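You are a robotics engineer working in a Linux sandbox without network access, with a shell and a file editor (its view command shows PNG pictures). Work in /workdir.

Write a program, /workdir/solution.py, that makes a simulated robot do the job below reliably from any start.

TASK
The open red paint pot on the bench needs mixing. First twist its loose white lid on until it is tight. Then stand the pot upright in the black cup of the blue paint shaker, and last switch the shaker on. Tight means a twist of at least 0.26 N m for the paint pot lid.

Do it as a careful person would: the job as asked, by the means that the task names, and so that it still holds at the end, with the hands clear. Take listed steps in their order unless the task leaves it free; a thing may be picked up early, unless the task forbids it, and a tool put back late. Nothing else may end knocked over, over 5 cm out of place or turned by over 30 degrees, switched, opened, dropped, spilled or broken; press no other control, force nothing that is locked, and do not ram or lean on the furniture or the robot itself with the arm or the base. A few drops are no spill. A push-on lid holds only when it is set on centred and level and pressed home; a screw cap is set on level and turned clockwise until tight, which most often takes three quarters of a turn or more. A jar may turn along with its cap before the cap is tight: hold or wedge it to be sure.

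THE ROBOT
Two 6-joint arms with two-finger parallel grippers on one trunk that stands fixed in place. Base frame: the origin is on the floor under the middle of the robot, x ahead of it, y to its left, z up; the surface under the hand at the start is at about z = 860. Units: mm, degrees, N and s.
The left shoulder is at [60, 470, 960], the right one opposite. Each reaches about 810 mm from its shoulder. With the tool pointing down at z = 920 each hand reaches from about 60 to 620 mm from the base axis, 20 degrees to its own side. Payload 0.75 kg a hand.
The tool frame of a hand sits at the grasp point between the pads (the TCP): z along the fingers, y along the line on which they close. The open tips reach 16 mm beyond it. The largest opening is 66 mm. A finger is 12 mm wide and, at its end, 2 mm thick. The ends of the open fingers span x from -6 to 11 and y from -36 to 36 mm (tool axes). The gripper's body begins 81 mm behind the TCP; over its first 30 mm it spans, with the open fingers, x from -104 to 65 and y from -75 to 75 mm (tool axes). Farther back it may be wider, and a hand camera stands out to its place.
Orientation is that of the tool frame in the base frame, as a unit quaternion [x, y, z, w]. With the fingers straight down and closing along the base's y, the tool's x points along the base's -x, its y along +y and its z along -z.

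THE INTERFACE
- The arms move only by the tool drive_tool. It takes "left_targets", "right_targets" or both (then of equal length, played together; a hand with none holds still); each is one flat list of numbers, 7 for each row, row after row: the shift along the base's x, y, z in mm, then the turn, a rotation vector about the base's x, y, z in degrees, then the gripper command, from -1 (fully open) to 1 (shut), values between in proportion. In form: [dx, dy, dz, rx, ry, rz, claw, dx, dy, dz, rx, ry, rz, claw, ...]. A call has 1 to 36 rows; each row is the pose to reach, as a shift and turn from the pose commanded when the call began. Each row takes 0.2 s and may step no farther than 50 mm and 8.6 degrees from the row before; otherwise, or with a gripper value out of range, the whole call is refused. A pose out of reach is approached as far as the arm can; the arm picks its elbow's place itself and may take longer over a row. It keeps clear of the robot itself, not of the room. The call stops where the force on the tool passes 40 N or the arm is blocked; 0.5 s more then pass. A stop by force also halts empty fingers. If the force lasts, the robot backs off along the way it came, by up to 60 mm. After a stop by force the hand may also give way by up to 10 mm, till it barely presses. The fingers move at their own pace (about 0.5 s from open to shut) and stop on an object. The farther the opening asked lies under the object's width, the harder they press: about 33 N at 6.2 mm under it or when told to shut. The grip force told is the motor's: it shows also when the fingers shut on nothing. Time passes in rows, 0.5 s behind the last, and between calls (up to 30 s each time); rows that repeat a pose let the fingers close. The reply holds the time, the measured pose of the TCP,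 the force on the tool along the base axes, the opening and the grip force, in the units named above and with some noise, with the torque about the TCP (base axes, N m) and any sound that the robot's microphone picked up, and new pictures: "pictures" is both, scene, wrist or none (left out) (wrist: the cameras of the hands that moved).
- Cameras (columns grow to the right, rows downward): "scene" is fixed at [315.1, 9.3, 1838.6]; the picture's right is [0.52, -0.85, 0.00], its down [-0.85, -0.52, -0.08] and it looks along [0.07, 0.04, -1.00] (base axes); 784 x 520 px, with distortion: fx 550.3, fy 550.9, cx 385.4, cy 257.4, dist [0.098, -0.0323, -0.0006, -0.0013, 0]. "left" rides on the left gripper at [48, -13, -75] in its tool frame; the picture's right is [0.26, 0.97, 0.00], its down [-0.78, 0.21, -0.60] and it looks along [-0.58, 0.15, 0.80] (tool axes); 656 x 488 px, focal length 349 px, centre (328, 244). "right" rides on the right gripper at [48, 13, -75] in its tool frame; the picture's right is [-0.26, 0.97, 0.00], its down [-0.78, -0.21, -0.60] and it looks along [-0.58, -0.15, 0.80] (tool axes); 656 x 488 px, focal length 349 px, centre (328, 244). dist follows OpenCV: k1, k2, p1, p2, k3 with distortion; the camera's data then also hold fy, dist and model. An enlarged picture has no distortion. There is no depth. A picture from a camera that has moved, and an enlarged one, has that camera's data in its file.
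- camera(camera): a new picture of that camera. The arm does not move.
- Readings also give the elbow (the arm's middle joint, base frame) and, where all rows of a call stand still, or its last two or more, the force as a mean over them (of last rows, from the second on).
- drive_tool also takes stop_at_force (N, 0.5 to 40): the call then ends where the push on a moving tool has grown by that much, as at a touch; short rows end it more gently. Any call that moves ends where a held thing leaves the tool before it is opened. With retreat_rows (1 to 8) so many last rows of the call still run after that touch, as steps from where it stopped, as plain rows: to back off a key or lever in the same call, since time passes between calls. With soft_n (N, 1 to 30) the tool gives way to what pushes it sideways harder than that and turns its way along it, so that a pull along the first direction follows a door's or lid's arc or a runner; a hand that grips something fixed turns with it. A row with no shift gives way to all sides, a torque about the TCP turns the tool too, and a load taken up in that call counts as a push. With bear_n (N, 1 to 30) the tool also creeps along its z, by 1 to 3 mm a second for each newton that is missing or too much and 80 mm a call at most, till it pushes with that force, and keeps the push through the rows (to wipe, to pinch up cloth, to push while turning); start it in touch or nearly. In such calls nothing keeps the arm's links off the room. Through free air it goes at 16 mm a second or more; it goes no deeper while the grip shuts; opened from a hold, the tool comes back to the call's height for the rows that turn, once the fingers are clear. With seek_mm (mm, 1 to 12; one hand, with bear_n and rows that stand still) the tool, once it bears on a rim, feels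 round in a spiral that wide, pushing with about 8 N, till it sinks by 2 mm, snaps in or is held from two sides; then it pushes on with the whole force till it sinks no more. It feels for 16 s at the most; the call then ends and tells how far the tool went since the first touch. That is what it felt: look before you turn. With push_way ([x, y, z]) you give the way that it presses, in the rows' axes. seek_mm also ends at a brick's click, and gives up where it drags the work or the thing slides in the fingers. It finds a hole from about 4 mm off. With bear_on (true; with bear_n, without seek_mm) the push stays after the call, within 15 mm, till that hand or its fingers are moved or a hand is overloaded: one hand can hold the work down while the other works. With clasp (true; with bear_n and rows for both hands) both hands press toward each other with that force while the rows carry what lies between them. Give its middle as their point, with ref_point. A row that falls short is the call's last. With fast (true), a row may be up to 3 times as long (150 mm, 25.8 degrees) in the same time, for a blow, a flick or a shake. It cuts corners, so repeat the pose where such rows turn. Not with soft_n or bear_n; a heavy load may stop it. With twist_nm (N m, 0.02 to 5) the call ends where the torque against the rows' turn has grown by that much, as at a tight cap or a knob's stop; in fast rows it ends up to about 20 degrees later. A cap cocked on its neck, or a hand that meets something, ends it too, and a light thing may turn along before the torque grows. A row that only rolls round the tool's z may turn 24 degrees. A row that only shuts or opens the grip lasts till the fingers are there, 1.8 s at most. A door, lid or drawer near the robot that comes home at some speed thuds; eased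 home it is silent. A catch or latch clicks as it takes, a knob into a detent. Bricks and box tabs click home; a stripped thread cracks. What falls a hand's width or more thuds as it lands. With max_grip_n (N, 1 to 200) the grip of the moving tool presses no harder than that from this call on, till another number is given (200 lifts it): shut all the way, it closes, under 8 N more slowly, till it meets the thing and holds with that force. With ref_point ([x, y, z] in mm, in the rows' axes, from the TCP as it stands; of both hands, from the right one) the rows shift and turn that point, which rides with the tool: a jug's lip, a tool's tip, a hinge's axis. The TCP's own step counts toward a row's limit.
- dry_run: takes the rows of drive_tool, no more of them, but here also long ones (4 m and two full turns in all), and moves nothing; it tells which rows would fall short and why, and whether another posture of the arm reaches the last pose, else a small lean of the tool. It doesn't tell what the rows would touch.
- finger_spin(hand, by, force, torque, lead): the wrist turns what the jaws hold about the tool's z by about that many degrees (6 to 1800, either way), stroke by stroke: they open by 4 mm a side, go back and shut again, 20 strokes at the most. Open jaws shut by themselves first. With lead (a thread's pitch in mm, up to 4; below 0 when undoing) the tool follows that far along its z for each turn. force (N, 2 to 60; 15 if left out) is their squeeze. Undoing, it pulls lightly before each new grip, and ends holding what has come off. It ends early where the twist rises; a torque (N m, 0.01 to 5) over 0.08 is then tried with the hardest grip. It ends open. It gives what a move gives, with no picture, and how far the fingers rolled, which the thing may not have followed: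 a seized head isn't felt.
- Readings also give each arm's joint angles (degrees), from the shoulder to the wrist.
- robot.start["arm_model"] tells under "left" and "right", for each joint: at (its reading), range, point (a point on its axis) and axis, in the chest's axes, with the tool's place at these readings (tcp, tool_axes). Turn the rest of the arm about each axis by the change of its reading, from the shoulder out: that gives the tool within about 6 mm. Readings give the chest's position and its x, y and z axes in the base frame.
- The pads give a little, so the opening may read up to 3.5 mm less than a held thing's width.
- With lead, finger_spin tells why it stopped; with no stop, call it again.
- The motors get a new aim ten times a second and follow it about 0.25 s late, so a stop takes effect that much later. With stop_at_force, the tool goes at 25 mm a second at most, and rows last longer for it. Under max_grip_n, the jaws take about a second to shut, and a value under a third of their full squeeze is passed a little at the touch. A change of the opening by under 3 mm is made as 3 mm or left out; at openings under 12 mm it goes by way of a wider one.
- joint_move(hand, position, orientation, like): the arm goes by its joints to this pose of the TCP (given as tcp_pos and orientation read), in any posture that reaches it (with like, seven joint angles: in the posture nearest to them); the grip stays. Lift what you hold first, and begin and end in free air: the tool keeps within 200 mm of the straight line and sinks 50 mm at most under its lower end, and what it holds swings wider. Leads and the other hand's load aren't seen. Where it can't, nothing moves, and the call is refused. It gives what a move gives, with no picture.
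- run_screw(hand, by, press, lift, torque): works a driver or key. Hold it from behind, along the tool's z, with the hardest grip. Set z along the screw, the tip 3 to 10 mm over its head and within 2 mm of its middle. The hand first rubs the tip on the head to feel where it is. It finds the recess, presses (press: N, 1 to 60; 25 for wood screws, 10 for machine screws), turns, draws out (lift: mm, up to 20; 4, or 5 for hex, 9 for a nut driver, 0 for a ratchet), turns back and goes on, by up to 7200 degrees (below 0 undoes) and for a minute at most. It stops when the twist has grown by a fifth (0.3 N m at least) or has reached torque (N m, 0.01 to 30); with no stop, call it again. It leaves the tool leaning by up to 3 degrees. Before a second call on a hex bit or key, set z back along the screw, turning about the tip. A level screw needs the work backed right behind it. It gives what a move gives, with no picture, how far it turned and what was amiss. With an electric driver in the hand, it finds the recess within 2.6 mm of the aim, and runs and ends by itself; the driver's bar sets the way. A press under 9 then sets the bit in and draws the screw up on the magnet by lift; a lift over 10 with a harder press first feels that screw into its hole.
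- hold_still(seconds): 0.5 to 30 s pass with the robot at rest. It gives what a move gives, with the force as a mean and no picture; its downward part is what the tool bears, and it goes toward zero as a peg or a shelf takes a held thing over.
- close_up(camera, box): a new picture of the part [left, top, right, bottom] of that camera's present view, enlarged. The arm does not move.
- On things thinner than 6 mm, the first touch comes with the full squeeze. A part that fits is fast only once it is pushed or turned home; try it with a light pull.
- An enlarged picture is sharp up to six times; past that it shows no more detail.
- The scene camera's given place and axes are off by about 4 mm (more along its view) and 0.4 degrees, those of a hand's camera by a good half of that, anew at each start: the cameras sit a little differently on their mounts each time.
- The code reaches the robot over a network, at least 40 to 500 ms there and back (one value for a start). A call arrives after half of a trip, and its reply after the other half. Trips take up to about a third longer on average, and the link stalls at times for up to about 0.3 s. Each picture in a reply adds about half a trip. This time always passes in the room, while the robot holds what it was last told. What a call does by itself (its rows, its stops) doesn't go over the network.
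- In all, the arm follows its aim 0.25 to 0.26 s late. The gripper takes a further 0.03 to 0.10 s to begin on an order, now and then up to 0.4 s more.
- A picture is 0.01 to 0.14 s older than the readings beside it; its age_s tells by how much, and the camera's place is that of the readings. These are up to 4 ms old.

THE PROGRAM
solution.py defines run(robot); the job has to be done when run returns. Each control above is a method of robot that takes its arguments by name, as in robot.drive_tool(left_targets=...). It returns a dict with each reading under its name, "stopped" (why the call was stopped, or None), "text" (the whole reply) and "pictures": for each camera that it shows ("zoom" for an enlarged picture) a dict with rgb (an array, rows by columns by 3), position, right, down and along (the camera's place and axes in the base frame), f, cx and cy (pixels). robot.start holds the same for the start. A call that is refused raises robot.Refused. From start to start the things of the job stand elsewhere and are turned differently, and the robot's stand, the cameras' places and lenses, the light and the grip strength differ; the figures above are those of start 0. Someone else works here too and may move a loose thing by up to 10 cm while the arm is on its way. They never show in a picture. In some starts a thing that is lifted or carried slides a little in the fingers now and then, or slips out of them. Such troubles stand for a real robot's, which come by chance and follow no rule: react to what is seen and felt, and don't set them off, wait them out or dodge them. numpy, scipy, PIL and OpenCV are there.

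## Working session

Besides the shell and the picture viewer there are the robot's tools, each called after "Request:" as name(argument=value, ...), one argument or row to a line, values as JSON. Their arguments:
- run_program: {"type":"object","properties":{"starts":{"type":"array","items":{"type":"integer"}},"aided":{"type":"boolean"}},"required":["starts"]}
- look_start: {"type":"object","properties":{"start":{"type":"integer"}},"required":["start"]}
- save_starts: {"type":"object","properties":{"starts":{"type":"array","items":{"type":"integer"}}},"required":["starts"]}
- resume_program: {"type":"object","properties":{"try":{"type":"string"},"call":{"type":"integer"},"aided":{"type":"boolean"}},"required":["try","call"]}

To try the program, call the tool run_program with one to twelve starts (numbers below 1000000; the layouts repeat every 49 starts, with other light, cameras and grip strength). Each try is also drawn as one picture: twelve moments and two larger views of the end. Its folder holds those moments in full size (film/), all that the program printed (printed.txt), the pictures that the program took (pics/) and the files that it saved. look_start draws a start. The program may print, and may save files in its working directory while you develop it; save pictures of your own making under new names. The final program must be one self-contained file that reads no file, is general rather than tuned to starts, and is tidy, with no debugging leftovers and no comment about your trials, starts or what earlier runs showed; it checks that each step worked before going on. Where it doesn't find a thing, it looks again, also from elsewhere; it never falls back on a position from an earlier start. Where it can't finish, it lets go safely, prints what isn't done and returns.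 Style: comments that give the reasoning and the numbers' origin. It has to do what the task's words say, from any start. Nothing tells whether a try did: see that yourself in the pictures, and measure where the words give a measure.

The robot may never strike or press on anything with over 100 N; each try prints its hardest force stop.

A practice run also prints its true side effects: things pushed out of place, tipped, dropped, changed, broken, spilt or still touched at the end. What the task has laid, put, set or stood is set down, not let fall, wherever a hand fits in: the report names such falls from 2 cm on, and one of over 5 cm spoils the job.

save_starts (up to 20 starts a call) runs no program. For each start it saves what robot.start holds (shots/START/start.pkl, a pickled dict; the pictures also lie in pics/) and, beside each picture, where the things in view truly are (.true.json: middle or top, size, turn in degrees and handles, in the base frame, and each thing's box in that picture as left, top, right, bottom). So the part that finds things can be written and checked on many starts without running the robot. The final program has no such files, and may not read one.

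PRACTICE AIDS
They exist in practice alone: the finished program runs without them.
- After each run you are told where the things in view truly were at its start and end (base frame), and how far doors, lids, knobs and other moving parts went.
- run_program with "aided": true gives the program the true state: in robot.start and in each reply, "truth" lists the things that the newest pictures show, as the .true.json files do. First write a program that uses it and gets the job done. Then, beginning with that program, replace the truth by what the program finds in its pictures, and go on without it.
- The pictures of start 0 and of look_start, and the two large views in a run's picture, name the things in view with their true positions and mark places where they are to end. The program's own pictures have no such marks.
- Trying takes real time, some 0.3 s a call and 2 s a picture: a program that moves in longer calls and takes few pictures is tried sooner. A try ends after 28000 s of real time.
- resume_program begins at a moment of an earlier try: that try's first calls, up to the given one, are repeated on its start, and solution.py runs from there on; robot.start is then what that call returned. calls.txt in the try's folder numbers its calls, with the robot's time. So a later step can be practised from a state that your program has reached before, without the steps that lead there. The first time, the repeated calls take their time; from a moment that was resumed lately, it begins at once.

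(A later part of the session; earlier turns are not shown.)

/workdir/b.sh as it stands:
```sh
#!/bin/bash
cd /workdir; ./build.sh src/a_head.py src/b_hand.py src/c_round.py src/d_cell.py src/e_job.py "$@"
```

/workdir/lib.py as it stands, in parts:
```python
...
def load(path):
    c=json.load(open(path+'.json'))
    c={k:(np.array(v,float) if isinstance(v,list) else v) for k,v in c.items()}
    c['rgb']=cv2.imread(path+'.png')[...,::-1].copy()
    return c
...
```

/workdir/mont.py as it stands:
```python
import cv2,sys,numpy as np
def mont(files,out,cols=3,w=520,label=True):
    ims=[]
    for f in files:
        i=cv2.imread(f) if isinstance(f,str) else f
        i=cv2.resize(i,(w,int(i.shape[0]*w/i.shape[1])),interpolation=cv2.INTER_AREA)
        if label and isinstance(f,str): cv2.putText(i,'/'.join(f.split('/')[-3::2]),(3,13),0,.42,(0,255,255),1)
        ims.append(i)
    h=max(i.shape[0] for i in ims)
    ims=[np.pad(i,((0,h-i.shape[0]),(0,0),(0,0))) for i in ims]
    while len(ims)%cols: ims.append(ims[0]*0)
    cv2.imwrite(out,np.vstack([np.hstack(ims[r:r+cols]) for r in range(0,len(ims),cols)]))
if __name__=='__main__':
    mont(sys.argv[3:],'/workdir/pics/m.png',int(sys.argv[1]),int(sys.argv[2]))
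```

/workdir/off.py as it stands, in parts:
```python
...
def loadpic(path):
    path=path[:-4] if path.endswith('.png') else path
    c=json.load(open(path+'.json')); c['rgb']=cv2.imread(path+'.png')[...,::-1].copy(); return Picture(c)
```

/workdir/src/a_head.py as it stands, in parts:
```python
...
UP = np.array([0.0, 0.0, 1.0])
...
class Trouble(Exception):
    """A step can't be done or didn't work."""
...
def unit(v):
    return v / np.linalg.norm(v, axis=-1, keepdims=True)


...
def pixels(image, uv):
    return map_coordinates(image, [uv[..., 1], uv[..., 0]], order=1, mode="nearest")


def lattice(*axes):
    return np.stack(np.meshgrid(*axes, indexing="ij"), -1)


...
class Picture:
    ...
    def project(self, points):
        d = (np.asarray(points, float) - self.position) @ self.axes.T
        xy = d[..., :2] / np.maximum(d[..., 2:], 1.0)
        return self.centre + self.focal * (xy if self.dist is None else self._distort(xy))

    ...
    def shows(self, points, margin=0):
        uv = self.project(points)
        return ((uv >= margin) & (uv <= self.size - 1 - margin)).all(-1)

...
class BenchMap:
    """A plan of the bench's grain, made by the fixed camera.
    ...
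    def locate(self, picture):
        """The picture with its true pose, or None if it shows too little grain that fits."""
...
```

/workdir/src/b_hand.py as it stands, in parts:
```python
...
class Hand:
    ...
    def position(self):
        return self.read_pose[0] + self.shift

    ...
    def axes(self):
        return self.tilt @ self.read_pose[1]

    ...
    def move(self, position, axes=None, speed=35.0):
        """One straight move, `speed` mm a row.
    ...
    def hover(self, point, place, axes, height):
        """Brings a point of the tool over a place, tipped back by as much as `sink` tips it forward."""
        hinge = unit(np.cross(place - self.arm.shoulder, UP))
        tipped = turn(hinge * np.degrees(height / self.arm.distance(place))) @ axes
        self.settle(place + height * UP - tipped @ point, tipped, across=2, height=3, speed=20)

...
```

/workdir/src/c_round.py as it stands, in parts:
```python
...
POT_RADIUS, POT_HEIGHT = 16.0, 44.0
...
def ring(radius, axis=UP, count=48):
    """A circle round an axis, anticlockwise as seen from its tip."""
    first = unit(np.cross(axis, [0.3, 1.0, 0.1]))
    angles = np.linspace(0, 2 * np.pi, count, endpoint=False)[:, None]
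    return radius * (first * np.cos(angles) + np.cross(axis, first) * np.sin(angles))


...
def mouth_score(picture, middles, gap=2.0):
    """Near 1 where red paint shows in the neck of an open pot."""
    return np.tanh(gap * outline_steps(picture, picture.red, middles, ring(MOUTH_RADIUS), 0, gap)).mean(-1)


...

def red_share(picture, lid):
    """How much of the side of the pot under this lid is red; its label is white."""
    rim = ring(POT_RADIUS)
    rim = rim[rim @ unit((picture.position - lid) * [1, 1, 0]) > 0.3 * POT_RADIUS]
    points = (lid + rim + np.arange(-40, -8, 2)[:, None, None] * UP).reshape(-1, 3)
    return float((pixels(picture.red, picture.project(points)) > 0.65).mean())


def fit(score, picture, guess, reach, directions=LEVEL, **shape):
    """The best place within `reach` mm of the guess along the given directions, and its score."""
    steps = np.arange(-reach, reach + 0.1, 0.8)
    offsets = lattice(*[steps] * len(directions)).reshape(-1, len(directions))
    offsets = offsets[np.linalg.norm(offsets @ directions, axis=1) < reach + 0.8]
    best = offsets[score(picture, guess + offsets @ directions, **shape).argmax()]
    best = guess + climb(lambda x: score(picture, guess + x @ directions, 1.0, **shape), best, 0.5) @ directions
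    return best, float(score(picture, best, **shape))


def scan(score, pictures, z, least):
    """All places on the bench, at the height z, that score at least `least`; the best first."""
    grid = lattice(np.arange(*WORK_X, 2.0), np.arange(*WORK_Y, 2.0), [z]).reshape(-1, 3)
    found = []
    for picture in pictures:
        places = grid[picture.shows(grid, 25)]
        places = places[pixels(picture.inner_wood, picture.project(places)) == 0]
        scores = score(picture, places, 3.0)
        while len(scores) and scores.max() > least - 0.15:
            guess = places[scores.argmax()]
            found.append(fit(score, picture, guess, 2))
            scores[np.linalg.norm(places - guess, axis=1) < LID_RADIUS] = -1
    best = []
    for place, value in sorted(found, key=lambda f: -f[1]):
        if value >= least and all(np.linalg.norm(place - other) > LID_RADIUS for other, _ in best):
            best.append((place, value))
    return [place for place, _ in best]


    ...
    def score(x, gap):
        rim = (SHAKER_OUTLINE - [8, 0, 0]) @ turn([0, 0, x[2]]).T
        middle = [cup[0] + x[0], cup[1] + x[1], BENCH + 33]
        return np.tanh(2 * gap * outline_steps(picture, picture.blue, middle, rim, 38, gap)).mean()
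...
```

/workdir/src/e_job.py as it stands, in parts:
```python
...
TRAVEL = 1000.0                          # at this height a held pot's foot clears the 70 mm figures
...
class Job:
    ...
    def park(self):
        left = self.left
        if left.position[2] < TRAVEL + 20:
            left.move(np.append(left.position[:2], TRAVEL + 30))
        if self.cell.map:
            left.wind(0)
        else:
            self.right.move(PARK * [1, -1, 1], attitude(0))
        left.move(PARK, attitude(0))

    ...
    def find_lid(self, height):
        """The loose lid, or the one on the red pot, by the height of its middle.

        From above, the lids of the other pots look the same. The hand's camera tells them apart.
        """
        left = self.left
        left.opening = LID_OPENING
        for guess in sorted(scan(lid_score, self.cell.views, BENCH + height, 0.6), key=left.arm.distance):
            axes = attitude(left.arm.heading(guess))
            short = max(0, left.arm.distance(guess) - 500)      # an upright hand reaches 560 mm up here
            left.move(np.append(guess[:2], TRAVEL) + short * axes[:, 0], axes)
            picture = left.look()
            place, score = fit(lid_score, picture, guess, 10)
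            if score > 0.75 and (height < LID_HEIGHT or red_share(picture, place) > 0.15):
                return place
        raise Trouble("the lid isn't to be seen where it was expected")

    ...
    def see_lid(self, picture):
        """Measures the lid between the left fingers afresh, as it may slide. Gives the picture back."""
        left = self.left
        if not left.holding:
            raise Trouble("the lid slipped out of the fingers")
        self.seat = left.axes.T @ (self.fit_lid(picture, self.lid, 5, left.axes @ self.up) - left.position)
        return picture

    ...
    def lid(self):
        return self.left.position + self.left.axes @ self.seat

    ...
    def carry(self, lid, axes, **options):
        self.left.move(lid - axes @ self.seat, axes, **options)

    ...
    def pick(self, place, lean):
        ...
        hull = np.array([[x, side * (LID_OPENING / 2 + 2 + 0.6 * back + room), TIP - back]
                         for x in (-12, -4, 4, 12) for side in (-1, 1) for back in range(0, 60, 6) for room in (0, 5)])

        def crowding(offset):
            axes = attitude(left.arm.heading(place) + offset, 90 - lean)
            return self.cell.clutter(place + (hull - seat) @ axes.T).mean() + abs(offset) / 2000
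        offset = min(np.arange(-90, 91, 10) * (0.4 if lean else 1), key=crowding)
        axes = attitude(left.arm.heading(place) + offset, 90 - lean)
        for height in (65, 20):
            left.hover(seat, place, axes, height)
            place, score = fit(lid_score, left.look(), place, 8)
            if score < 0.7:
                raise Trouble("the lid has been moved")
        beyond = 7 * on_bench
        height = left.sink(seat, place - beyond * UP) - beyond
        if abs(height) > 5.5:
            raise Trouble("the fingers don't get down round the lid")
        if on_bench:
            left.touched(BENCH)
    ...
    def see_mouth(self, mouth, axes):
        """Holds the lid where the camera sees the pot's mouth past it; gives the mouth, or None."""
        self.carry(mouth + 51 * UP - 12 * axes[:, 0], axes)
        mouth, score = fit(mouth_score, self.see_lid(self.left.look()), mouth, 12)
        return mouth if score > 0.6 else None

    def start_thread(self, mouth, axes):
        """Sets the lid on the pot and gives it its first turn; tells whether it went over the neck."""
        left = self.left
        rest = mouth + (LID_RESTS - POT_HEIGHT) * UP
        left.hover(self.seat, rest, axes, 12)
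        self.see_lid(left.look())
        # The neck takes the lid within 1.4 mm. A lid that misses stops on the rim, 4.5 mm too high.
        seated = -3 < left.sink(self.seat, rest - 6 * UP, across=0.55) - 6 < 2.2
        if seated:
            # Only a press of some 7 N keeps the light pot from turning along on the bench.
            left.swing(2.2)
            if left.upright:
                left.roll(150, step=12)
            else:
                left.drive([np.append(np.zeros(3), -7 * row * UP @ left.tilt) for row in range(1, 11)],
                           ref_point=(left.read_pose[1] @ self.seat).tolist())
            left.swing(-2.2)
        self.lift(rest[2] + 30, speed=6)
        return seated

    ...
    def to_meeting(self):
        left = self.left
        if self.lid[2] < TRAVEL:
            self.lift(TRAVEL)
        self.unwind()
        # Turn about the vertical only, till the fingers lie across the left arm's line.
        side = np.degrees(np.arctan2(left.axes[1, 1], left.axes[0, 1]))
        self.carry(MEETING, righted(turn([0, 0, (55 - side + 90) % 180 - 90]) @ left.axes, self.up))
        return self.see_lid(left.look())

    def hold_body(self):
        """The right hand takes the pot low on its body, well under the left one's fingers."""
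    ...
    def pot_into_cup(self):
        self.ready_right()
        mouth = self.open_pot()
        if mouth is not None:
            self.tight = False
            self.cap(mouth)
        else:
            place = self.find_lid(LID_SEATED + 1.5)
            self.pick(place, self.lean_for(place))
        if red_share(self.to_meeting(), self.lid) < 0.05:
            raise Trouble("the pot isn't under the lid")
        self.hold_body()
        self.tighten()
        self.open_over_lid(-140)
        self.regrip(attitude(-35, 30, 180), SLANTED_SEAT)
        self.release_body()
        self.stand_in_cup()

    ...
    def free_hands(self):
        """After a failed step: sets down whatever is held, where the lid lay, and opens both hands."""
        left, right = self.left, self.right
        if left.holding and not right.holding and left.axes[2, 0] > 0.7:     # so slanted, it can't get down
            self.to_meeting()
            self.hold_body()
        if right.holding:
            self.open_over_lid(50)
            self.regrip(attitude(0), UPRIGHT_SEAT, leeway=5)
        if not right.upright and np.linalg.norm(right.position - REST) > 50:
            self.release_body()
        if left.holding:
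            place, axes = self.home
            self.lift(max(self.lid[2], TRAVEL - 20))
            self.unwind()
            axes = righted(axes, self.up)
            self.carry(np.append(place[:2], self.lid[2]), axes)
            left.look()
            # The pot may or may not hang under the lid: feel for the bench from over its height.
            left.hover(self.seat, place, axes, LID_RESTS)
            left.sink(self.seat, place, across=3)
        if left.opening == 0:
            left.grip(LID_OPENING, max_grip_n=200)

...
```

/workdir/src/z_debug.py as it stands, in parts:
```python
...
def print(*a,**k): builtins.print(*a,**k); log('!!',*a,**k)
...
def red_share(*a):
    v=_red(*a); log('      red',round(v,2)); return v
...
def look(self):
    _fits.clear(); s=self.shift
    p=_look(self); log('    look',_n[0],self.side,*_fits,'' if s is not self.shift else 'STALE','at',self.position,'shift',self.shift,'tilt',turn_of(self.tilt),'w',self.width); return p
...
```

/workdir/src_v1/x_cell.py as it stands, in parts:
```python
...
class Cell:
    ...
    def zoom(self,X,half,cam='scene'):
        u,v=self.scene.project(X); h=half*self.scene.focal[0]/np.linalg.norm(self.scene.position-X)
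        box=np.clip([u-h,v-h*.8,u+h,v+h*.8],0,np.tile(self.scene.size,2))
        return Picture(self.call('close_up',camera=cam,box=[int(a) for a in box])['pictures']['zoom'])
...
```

View /workdir/pics/m.png

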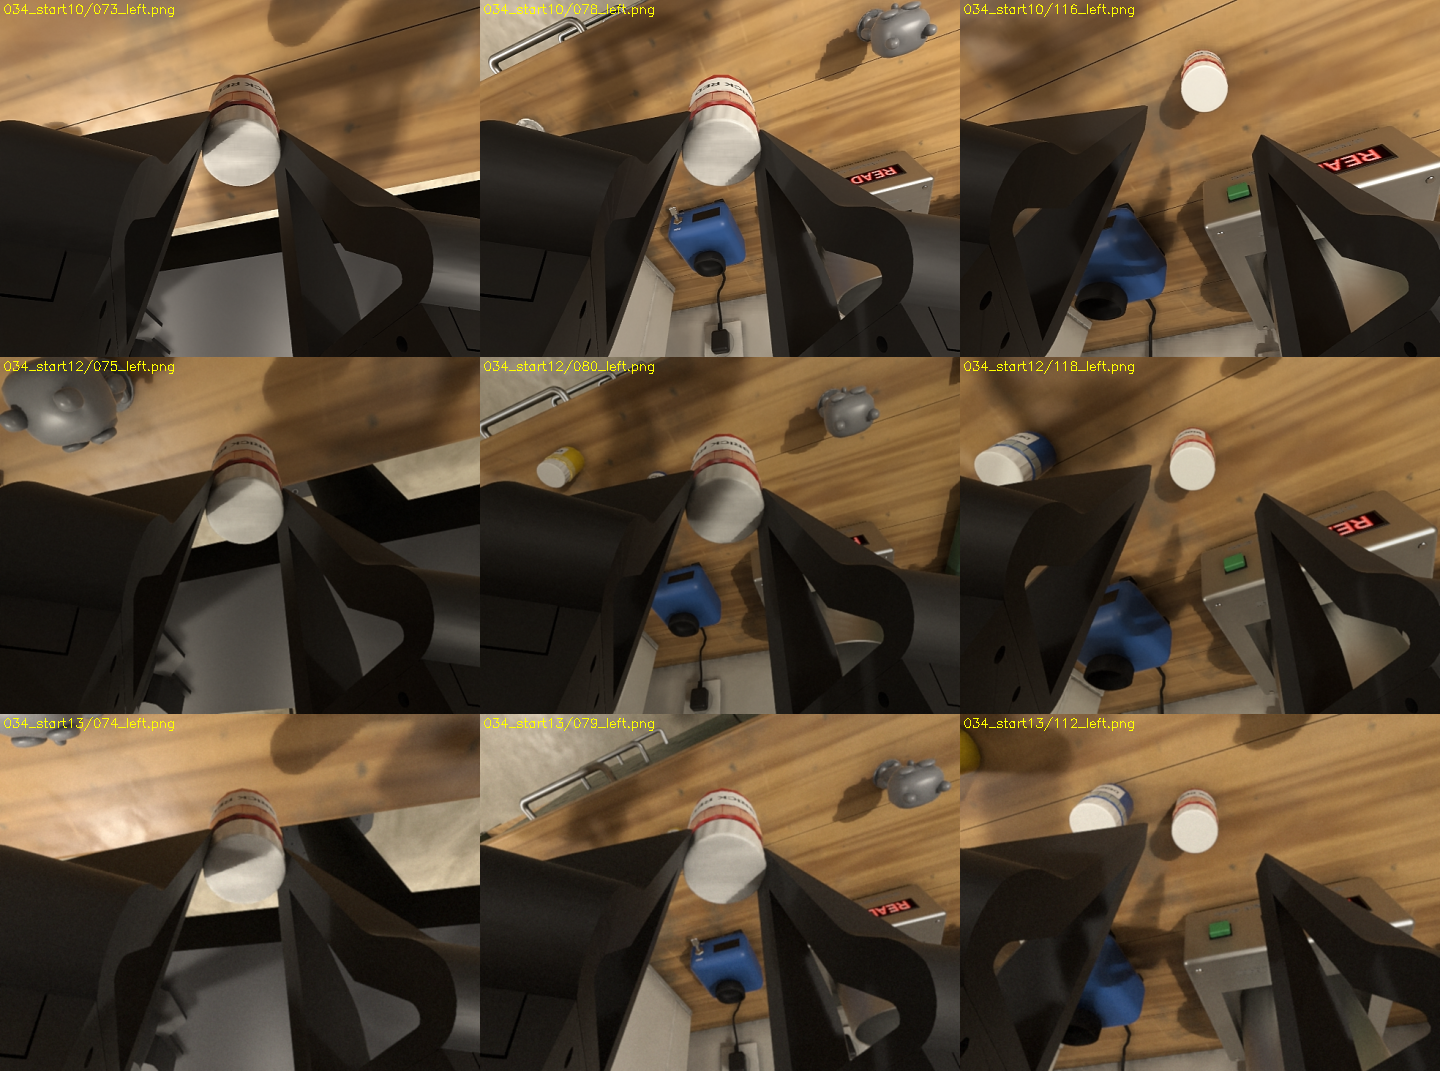

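```bash
cd /workdir && sed -n '18,62p' runs/034_start14/trace.txt | cut -c1-260; ls runs/034_start14/pics | grep png | head -40 | tr '\n' ' '; python3 mont.py 3 480 $(ls runs/034_start2/pics/*zoom.png | sed -n '1p;2p') $(ls runs/034_start2/pics/*left.png | sed -n '4p')  $(ls runs/034_start14/pics/*left.png | sed -n '6p;8p;9p')
```

```text
        truth [('pot lid', [450.0, 199.0, 867.0], 180.0, 0)]
    look 33 left (0.50 1.5)  at [444.8 194.2 876.3] shift [-5.2 -4.4  0.3] tilt [-1.   1.7 -1.3] w 28.5
      fit near_lid_score [444.5 194.7 866.5] d [ 0.1 -1.2  0. ] 0.91
        truth [('pot lid', [489.0, 126.0, 962.0], 160.0, 1)]
    look 36 left (0.59 2.1)  at [484.6 121.2 969.5] shift [-4.7 -3.6 -1.2] tilt [-0.9  1.2 -2.1] w 28.5
      fit score [484.3 121.9 960. ] d [-0.3 -0.   0.3] 0.96
    see_lid seat [0.9 0.  9.5] r 14.83
      fit mouth_score [480.5 122.2 904. ] d [ 5.2 -8.5  0. ] 0.07
> survey 36 t=53
  [37 drive_tool] ['left hand out of reach, approached as far as the arm can: row 2 (row 2: the arm is stretched; short by 7.0 mm and 0.0 degrees)']
!! Trouble: the lid didn't go on the pot.
(0 -0.02)  [48 drive_tool] ['left hand out of reach, approached as far as the arm can: row 10 (row 10: joint 5 at its end (1 is at the shoulder); short by 23.0 mm and 2.0 degrees)']
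        truth [('pot lid', [437.0, 218.0, 1149.0], 171.0, 1)]
    look 49 left (0.76 1.1)  at [ 432.4  213.1 1155.7] shift [-4.9 -3.5 -2.7] tilt [-0.9  0.9 -2.9] w 27.9
    sink left 0.2 n=17 miss [ 0.5 -1.6]
> survey 69 t=98
(0 0.05)      fit cup_score [602.3  26.7 937. ] d [-0.1  0.2  0. ] 0.97
    find_shaker yaw 0.4
> find_lid 79 t=105 6.5
        truth [('pot lid', [451.0, 200.0, 866.0], 172.0, 0)]
    look 81 left (0.72 0.8)  at [442.4 196.2 997.5] shift [-4.9 -4.3 -1.1] tilt [-1.1  1.3 -1.9] w 45.9
      fit lid_score [445.2 195.5 866.5] d [0.2 0.2 0. ] 0.98
> pick 81 t=113 [445.2 195.5 866.5] 30
        truth [('pot lid', [451.0, 200.0, 866.0], 172.0, 0)]
    look 84 left (0.61 1.4)  at [445.  200.5 942.8] shift [-2.6 -2.2 -0.8] tilt [ 0.5  0.1 -0.7] w 45.9
      fit lid_score [444.8 195.7 866.5] d [-0.4  0.2  0. ] 0.66
!! Trouble: the lid has been moved.
> survey 84 t=118
(0 -0.04)      fit cup_score [602.3  26.7 937. ] d [-0.   0.2  0. ] 0.97
    find_shaker yaw 0.4
> find_lid 94 t=126 6.5
        truth [('pot lid', [451.0, 200.0, 866.0], 172.0, 0)]
    look 96 left (0.68 1.0)  at [439.7 194.2 992.7] shift [-5.1 -4.7 -1.3] tilt [-1.1  1.1 -1.9] w 45.9
      fit lid_score [445.2 195.4 866.5] d [0.1 0.1 0. ] 0.98
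> pick 96 t=134 [445.2 195.4 866.5] 30
        truth [('pot lid', [451.0, 200.0, 866.0], 172.0, 0)]
    look 99 left (0.61 1.4)  at [445.6 201.1 943.4] shift [-2.8 -2.1 -1. ] tilt [ 0.5  0.  -0.7] w 45.9
      fit lid_score [444.8 195.8 866.5] d [-0.4  0.4  0. ] 0.65
!! Trouble: the lid has been moved.
> survey 99 t=139
(0 -0.04)      fit cup_score [602.3  26.7 937. ] d [-0.1  0.2  0. ] 0.97
    find_shaker yaw 0.4
> find_lid 109 t=146 6.5
        truth [('pot lid', [451.0, 200.0, 866.0], 172.0, 0)]
    look 111 left (0.70 1.0)  at [440.8 194.3 992.8] shift [-5.2 -4.6 -1.3] tilt [-1.1  1.2 -1.9] w 45.9
000_left.png 000_right.png 000_scene.png 004_zoom.png 005_zoom.png 006_zoom.png 007_zoom.png 008_zoom.png 009_zoom.png 010_zoom.png 015_left.png 018_left.png 022_left.png 040_left.png 044_left.png 049_zoom.png 050_zoom.png 051_zoom.png 052_zoom.png 053_zoom.png 054_zoom.png 059_left.png 089_zoom.png 090_zoom.png 091_zoom.png 092_zoom.png 093_zoom.png 094_zoom.png 095_zoom.png 099_left.png 102_left.png 107_zoom.png 108_zoom.png 109_zoom.png 110_zoom.png 111_zoom.png 112_zoom.png 113_zoom.png 116_left.png 120_left.png 
```

View /workdir/pics/m.png

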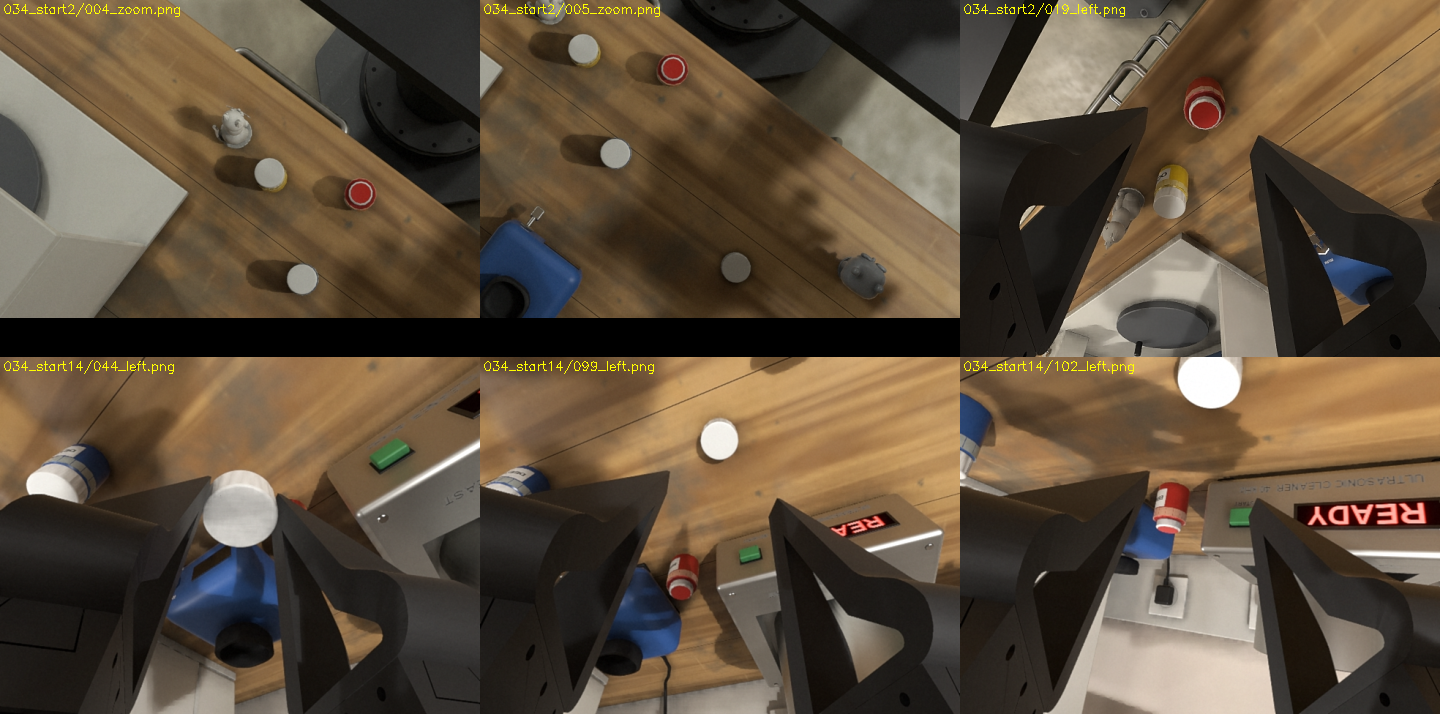

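```bash
cd /workdir && cat off.py; cat > t1.py <<'E'
from off import *
import glob,json
d='runs/034_start2/pics/'
for f in sorted(glob.glob(d+'*zoom.png'))[:2]:
    p=load(f)
    m=np.array([323.,21,904])
    pl,v=S.fit(S.mouth_score,p,m,8)
    uv=p.project(pl)
    print(f,pl,v,S.mouth_score(p,pl,3.0),p.wood_warmth,p.inner_wood[int(uv[1]),int(uv[0])],p.rgb[int(uv[1]),int(uv[0])],p.red[int(uv[1]),int(uv[0])],p.warm[int(uv[1]),int(uv[0])])
t=json.load(open(glob.glob('shots/14/pics/*scene.true.json')[0]))
for x in (t if isinstance(t,list) else t['things']):
    if any(k in x['name'] for k in('clean','shaker','owl','cat')): print({k:v for k,v in x.items() if k!='box'})
E
python3 t1.py
```

```text
import pickle,glob,json,os
for f in ('a_head','b_hand','c_round','d_find'):
    if os.path.exists(f'/workdir/src/{f}.py'): exec(open(f'/workdir/src/{f}.py').read())
np.set_printoptions(precision=2,suppress=True,linewidth=170)
def arms():
    d=pickle.load(open('/workdir/shots/0/start.pkl','rb'))
    return [Arm(d['arm_model'][h],np.array(d['chest position']),d['chest axes']) for h in ('left','right')]
def loadpic(path):
    path=path[:-4] if path.endswith('.png') else path
    c=json.load(open(path+'.json')); c['rgb']=cv2.imread(path+'.png')[...,::-1].copy(); return Picture(c)Traceback (most recent call last):
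  File "/workdir/t1.py", line 5, in <module>
    p=load(f)
      ^^^^
NameError: name 'load' is not defined. Did you mean: 'float'?
```

```bash
cd /workdir && sed -i 's/load(f)/loadpic(f)/; s/S\.//g; s/json.loadpic/json.load/' t1.py && python3 t1.py
```

```text
runs/034_start2/pics/004_zoom.png [327.16  22.67 904.  ] 0.9398889541625977 0.98107606 0.6582819223403931 0 [138.  33.  26.] 1.2 1.5113065
runs/034_start2/pics/005_zoom.png [327.09  22.59 904.  ] 0.9398989677429199 0.98068064 0.6734485626220703 0 [142.  37.  30.] 1.2 1.4756186
{'name': 'paint shaker cup seat', 'top': [608.0, 30.0, 930.0], 'size': [38.0, 38.0], 'yaw': -90.0}
{'name': 'paint shaker mode switch', 'centre': [530.0, 2.0, 887.0], 'moves': 'turns', 'axis': [0.0, 1.0, 0.0], 'pivot': [545.0, 2.0, 893.0], 'now': -0.0, 'shut_open': [0.0, 40.0]}
{'name': 'unpainted cat figure', 'centre': [350.0, -120.0, 892.0], 'size': [34.0, 34.0, 64.0], 'yaw': -80.0, 'tilt': 0, 'foot_top_z': [860.0, 924.0]}
{'name': 'unpainted owl figure', 'centre': [380.0, 300.0, 894.0], 'size': [40.0, 34.0, 69.0], 'yaw': -90.0, 'tilt': 0, 'foot_top_z': [860.0, 929.0]}
{'name': 'ultrasonic cleaner start key', 'centre': [546.0, 195.0, 902.0], 'moves': 'slides', 'axis': [1.0, 0.0, 0.0], 'now': -0.0, 'shut_open': [0.0, 3.0]}
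{'name': 'paint shaker cup', 'centre': [608.0, 30.0, 933.0], 'moves': 'slides', 'axis': [0.0, 0.0, -1.0], 'now': -0.0, 'shut_open': [0.0, 4.0]}
{'name': 'cleaner tank', 'centre': [665.0, 250.0, 955.0], 'size': [124.0, 121.0, 100.0], 'yaw': -180.0, 'tilt': 0, 'foot_top_z': [905.0, 1005.0]}
{'name': 'paint shaker', 'centre': [600.0, 30.0, 890.0], 'size': [100.0, 110.0, 60.0], 'yaw': -90.0, 'tilt': 0, 'foot_top_z': [860.0, 920.0]}
```

```bash
cd /workdir && cat > t1.py <<'E'
from off import *
import glob,json
d='runs/034_start2/pics/'
V=[loadpic(f) for f in sorted(glob.glob(d+'*zoom.png'))[:6]]
print(scan(mouth_score,V,904,0.7))
p=V[0]
g=lattice(np.arange(322,333,2.),np.arange(18,29,2.),[904.])[:,:,0]
print(mouth_score(p,g,3.0)); print(pixels(p.inner_wood,p.project(g))); print(p.shows(g,25))
print(fit(mouth_score,p,np.array([328.,22,904]),2),fit(mouth_score,p,np.array([326.,22,904]),2))
t=json.load(open(glob.glob('shots/15/pics/*scene.true.json')[0]))
for s in range(20):
  t=json.load(open(glob.glob(f'shots/{s}/pics/*scene.true.json')[0]))
  for x in (t if isinstance(t,list) else t['things']):
    if x['name']=='ultrasonic cleaner': print({k:v for k,v in x.items() if k!='box'})
E
python3 t1.py | head -40
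```

```text
[]
[[ 0.3   0.37  0.37  0.37  0.37  0.31]
 [ 0.36  0.24  0.12  0.11  0.28  0.39]
 [ 0.29  0.1   0.47  0.31  0.03  0.33]
 [ 0.27  0.05  0.51  0.33 -0.03  0.31]
 [ 0.32 -0.01  0.01 -0.03  0.12  0.37]
 [ 0.38  0.31  0.23  0.24  0.33  0.38]]
[[0 0 0 0 0 0]
 [0 0 0 0 0 0]
 [0 0 0 0 0 0]
 [0 0 0 0 0 0]
 [0 0 0 0 0 0]
 [0 0 0 0 0 0]]
[[ True  True  True  True  True  True]
 [ True  True  True  True  True  True]
 [ True  True  True  True  True  True]
 [ True  True  True  True  True  True]
 [ True  True  True  True  True  True]
 [ True  True  True  True  True  True]]
(array([327.15,  22.68, 904.  ]), 0.9401946067810059) (array([327.15,  22.66, 904.  ]), 0.9400648474693298)
{'name': 'ultrasonic cleaner', 'centre': [650.0, 250.0, 895.0], 'size': [180.0, 200.0, 70.0], 'yaw': -90.0, 'tilt': 0, 'foot_top_z': [860.0, 930.0]}
{'name': 'ultrasonic cleaner', 'centre': [650.0, 250.0, 895.0], 'size': [180.0, 200.0, 70.0], 'yaw': -90.0, 'tilt': 0, 'foot_top_z': [860.0, 930.0]}
{'name': 'ultrasonic cleaner', 'centre': [650.0, 250.0, 895.0], 'size': [180.0, 200.0, 70.0], 'yaw': -90.0, 'tilt': 0, 'foot_top_z': [860.0, 930.0]}
{'name': 'ultrasonic cleaner', 'centre': [650.0, 250.0, 895.0], 'size': [180.0, 200.0, 70.0], 'yaw': -90.0, 'tilt': 0, 'foot_top_z': [860.0, 930.0]}
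```

```bash
cd /workdir && python3 - <<'E'
import re
p='src/c_round.py'; s=open(p).read()
a=s.index('def red_share'); b=s.index('def fit(')
s=s[:a]+'''def redness(picture, lid):
    """How red the pot under this lid is, on its reddest ring, as its label may cover most of it.

    Red paint has far more red than green and about as much blue as green; wood and yellow haven't.
    """
    rim = ring(POT_RADIUS)
    rim = rim[rim @ unit((picture.position - lid) * [1, 1, 0]) > 0.3 * POT_RADIUS]
    rings = picture.project(lid + rim + np.arange(-42, -6)[:, None, None] * UP)
    return float(np.median(pixels(np.minimum(picture.red, 2 * picture.red - picture.warm), rings), axis=1).max())


'''+s[b:]
s=s.replace('''        scores = score(picture, places, 3.0)
        while''','''        # The pot's neck is only 2 mm thick, so what is promising gets a grid twice as fine.
        places = places[score(picture, places, 3.0) > 0.2]
        places = (places[:, None] + lattice([-0.5, 0.5], [-0.5, 0.5], [0]).reshape(-1, 3)).reshape(-1, 3)
        scores = score(picture, places, 3.0)
        while''')
open(p,'w').write(s)
E
cat > t2.py <<'E'
from off import *
import glob,json,time,sys
from multiprocessing import Pool
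def one(d):
    fs=sorted(glob.glob(d+'/pics/*zoom.png'))[:6]
    V=[loadpic(f) for f in fs]
    out=d[-12:]; t=time.time()
    for sc,z,least in((mouth_score,904,.5),(lid_score,866.5,.5),(lid_score,904.2,.5),(cup_score,937,.35)):
        r=scan(sc,V,z,least)
        out+=' | '+' '.join('%.2f'%max(sc(p,x) for p in V if p.shows(x,25)) for x in r)
    return out+' %.1fs'%(time.time()-t)
with Pool(6) as P: print('\n'.join(P.map(one,sorted(glob.glob('runs/03[34]_*')))))
E
nproc; python3 t2.py
cat > t3.py <<'E'
from off import *
import glob,json,re
# lids seen from the hand at closed-pot height: colour test
for d in ['runs/034_start10','runs/034_start12','runs/034_start13','runs/034_start2']:
    fs=sorted(glob.glob(d+'/pics/*left.png')); V=[loadpic(f) for f in sorted(glob.glob(d+'/pics/*zoom.png'))[:6]]
    M=BenchMap(V); o=[]
    for f in (fs[10:17] if d[-2:]!='t2' else fs[1:6]):
        p=M.locate(loadpic(f))
        if p is None: continue
        for x in scan(lid_score,[p],904.2,.75): o.append('(%d,%d) %.2f'%(x[0],x[1],redness(p,x)))
    print(d,*o)
E
python3 t3.py
```

```text
2
s/033_start1 | 0.94 | 0.96 0.91 0.58 | 0.88 0.70 0.68 0.60 0.58 | 0.97 30.2s
/033_start25 | 0.96 | 0.97 0.97 0.60 | 0.97 0.94 0.81 0.64 | 0.98 30.7s
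/033_start31 | 0.96 | 0.93 0.87 0.66 0.62 | 0.93 0.73 0.63 0.52 | 0.95 29.2s
/033_start33 | 0.96 | 0.98 0.97 0.56 0.56 0.55 | 0.96 0.96 0.81 0.67 0.58 0.53 | 0.98 31.8s
/033_start46 | 0.95 | 0.99 0.98 0.59 0.58 0.51 | 0.98 0.98 0.71 0.69 0.52 | 0.98 25.7s
s/033_start9 | 0.95 | 0.98 0.98 0.57 0.56 | 0.98 0.96 0.77 0.74 0.54 | 0.98 29.8s
/034_start10 | 0.95 | 0.96 0.94 0.51 | 0.95 0.70 0.64 0.58 | 0.97 23.4s
/034_start11 | 0.95 | 0.94 0.92 0.64 | 0.96 0.88 0.54 0.50 | 0.97 27.4s
/034_start12 | 0.94 | 0.98 0.97 0.53 0.51 | 0.98 0.94 0.72 0.70 | 0.98 26.5s
/034_start13 | 0.95 | 0.97 0.93 | 0.98 0.95 0.62 0.56 | 0.98 21.6s
/034_start14 | 0.95 | 0.97 0.95 0.69 0.51 | 0.96 0.70 0.67 0.59 | 0.98 26.5s
/034_start15 | 0.96 | 0.98 0.97 0.56 | 0.98 0.97 0.66 | 0.98 25.6s
s/034_start2 | 0.94 | 0.98 0.98 0.61 0.57 | 0.99 0.96 0.94 0.67 | 0.94 22.5s
s/034_start4 | 0.95 | 0.97 0.96 0.69 0.52 0.51 | 0.96 0.88 0.72 0.66 | 0.98 23.9s
s/034_start5 | 0.94 | 0.97 0.97 0.56 0.55 | 0.98 0.95 0.94 0.66 | 0.98 19.8s
s/034_start6 | 0.93 | 0.96 0.96 0.70 | 0.97 0.89 0.78 0.66 | 0.98 17.7s
s/034_start7 | 0.93 | 0.98 0.96 0.55 0.53 | 0.98 0.95 0.59 0.52 0.51 | 0.98 20.0s
s/034_start8 | 0.96 | 0.98 0.96 0.54 | 0.98 0.96 0.65 0.61 | 0.98 19.5s
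runs/034_start10 (454,192) 0.18 (370,-182) -0.04 (370,-183) -0.04 (455,192) 0.22 (370,-183) -0.03
runs/034_start12 (455,144) 0.19 (456,144) 0.44 (338,-62) -0.41 (338,-62) -0.37 (455,144) 0.20 (455,144) 0.42 (338,-62) -0.39
runs/034_start13 (497,204) 0.25 (410,52) -0.14 (497,204) 0.25 (411,52) -0.28 (497,204) 0.25
runs/034_start2 (364,-60) -0.36 (364,-60) -0.37
```

```bash
cd /workdir && python3 - <<'E'
p='src/e_job.py'; s=open(p).read()
def rep(a,b):
    global s
    assert s.count(a)==1,a
    s=s.replace(a,b)
rep('''        if left.position[2] < TRAVEL + 20:
            left.move(np.append(left.position[:2], TRAVEL + 30))
''','''        if left.position[2] < TRAVEL + 20:       # up and a little inward, as the arm may be stretched
            inward = unit(left.arm.shoulder[:2] - left.position[:2])
            left.move(np.append(left.position[:2] + 25 * inward, TRAVEL + 30))
''')
rep("red_share(picture, place) > 0.15","redness(picture, place) > 0.1")
rep('''        for height in (65, 20):
            left.hover(seat, place, axes, height)
''','''        for back in (45, 0):
            left.hover(seat + back * UP, place, axes, 20)
''')
rep("self.carry(mouth + 51 * UP - 12 * axes[:, 0], axes)","self.carry(mouth - axes @ [12, 0, 51], axes)")
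rep('''        return self.see_lid(left.look())

    def hold_body''','''        self.see_lid(left.look())

    def hold_body''')
rep('''        if red_share(self.to_meeting(), self.lid) < 0.05:
            raise Trouble("the pot isn't under the lid")
''','''        self.to_meeting()
''')
rep('''            self.carry(np.append(place[:2], self.lid[2]), axes)
''','''            self.carry(np.append(place[:2], TRAVEL - 20), axes)
''')
open(p,'w').write(s)
p='src/z_debug.py'; s=open(p).read()
s=s.replace('red_share','redness')
open(p,'w').write(s)
E
./b.sh src/z_debug.py; cat > t3.py <<'E'
from off import *
import glob,json,re
for d,b in [('runs/034_start10',(432,-93)),('runs/034_start2',(429,28)),('runs/034_start12',(405,25)),('runs/034_start13',(476,142))]:
    fs=sorted(glob.glob(d+'/pics/*left.png')); V=[loadpic(f) for f in sorted(glob.glob(d+'/pics/*zoom.png'))[:6]]
    M=BenchMap(V); o=[]
    for f in (fs[10:15] if d[-2:]!='t2' else fs[1:4]):
        p=M.locate(loadpic(f)); x=np.array([*b,904.2])
        if p is None or not p.shows(x,30): continue
        o.append('%.2f'%redness(p,x))
    print(d,*o)
E
python3 t3.py
```

```text
runs/034_start10 0.02 0.00 0.03
runs/034_start2 0.00 0.06 -0.03
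runs/034_start12 0.03 0.05 0.04 0.07 0.10
runs/034_start13 0.08 0.08 0.08 0.08
```

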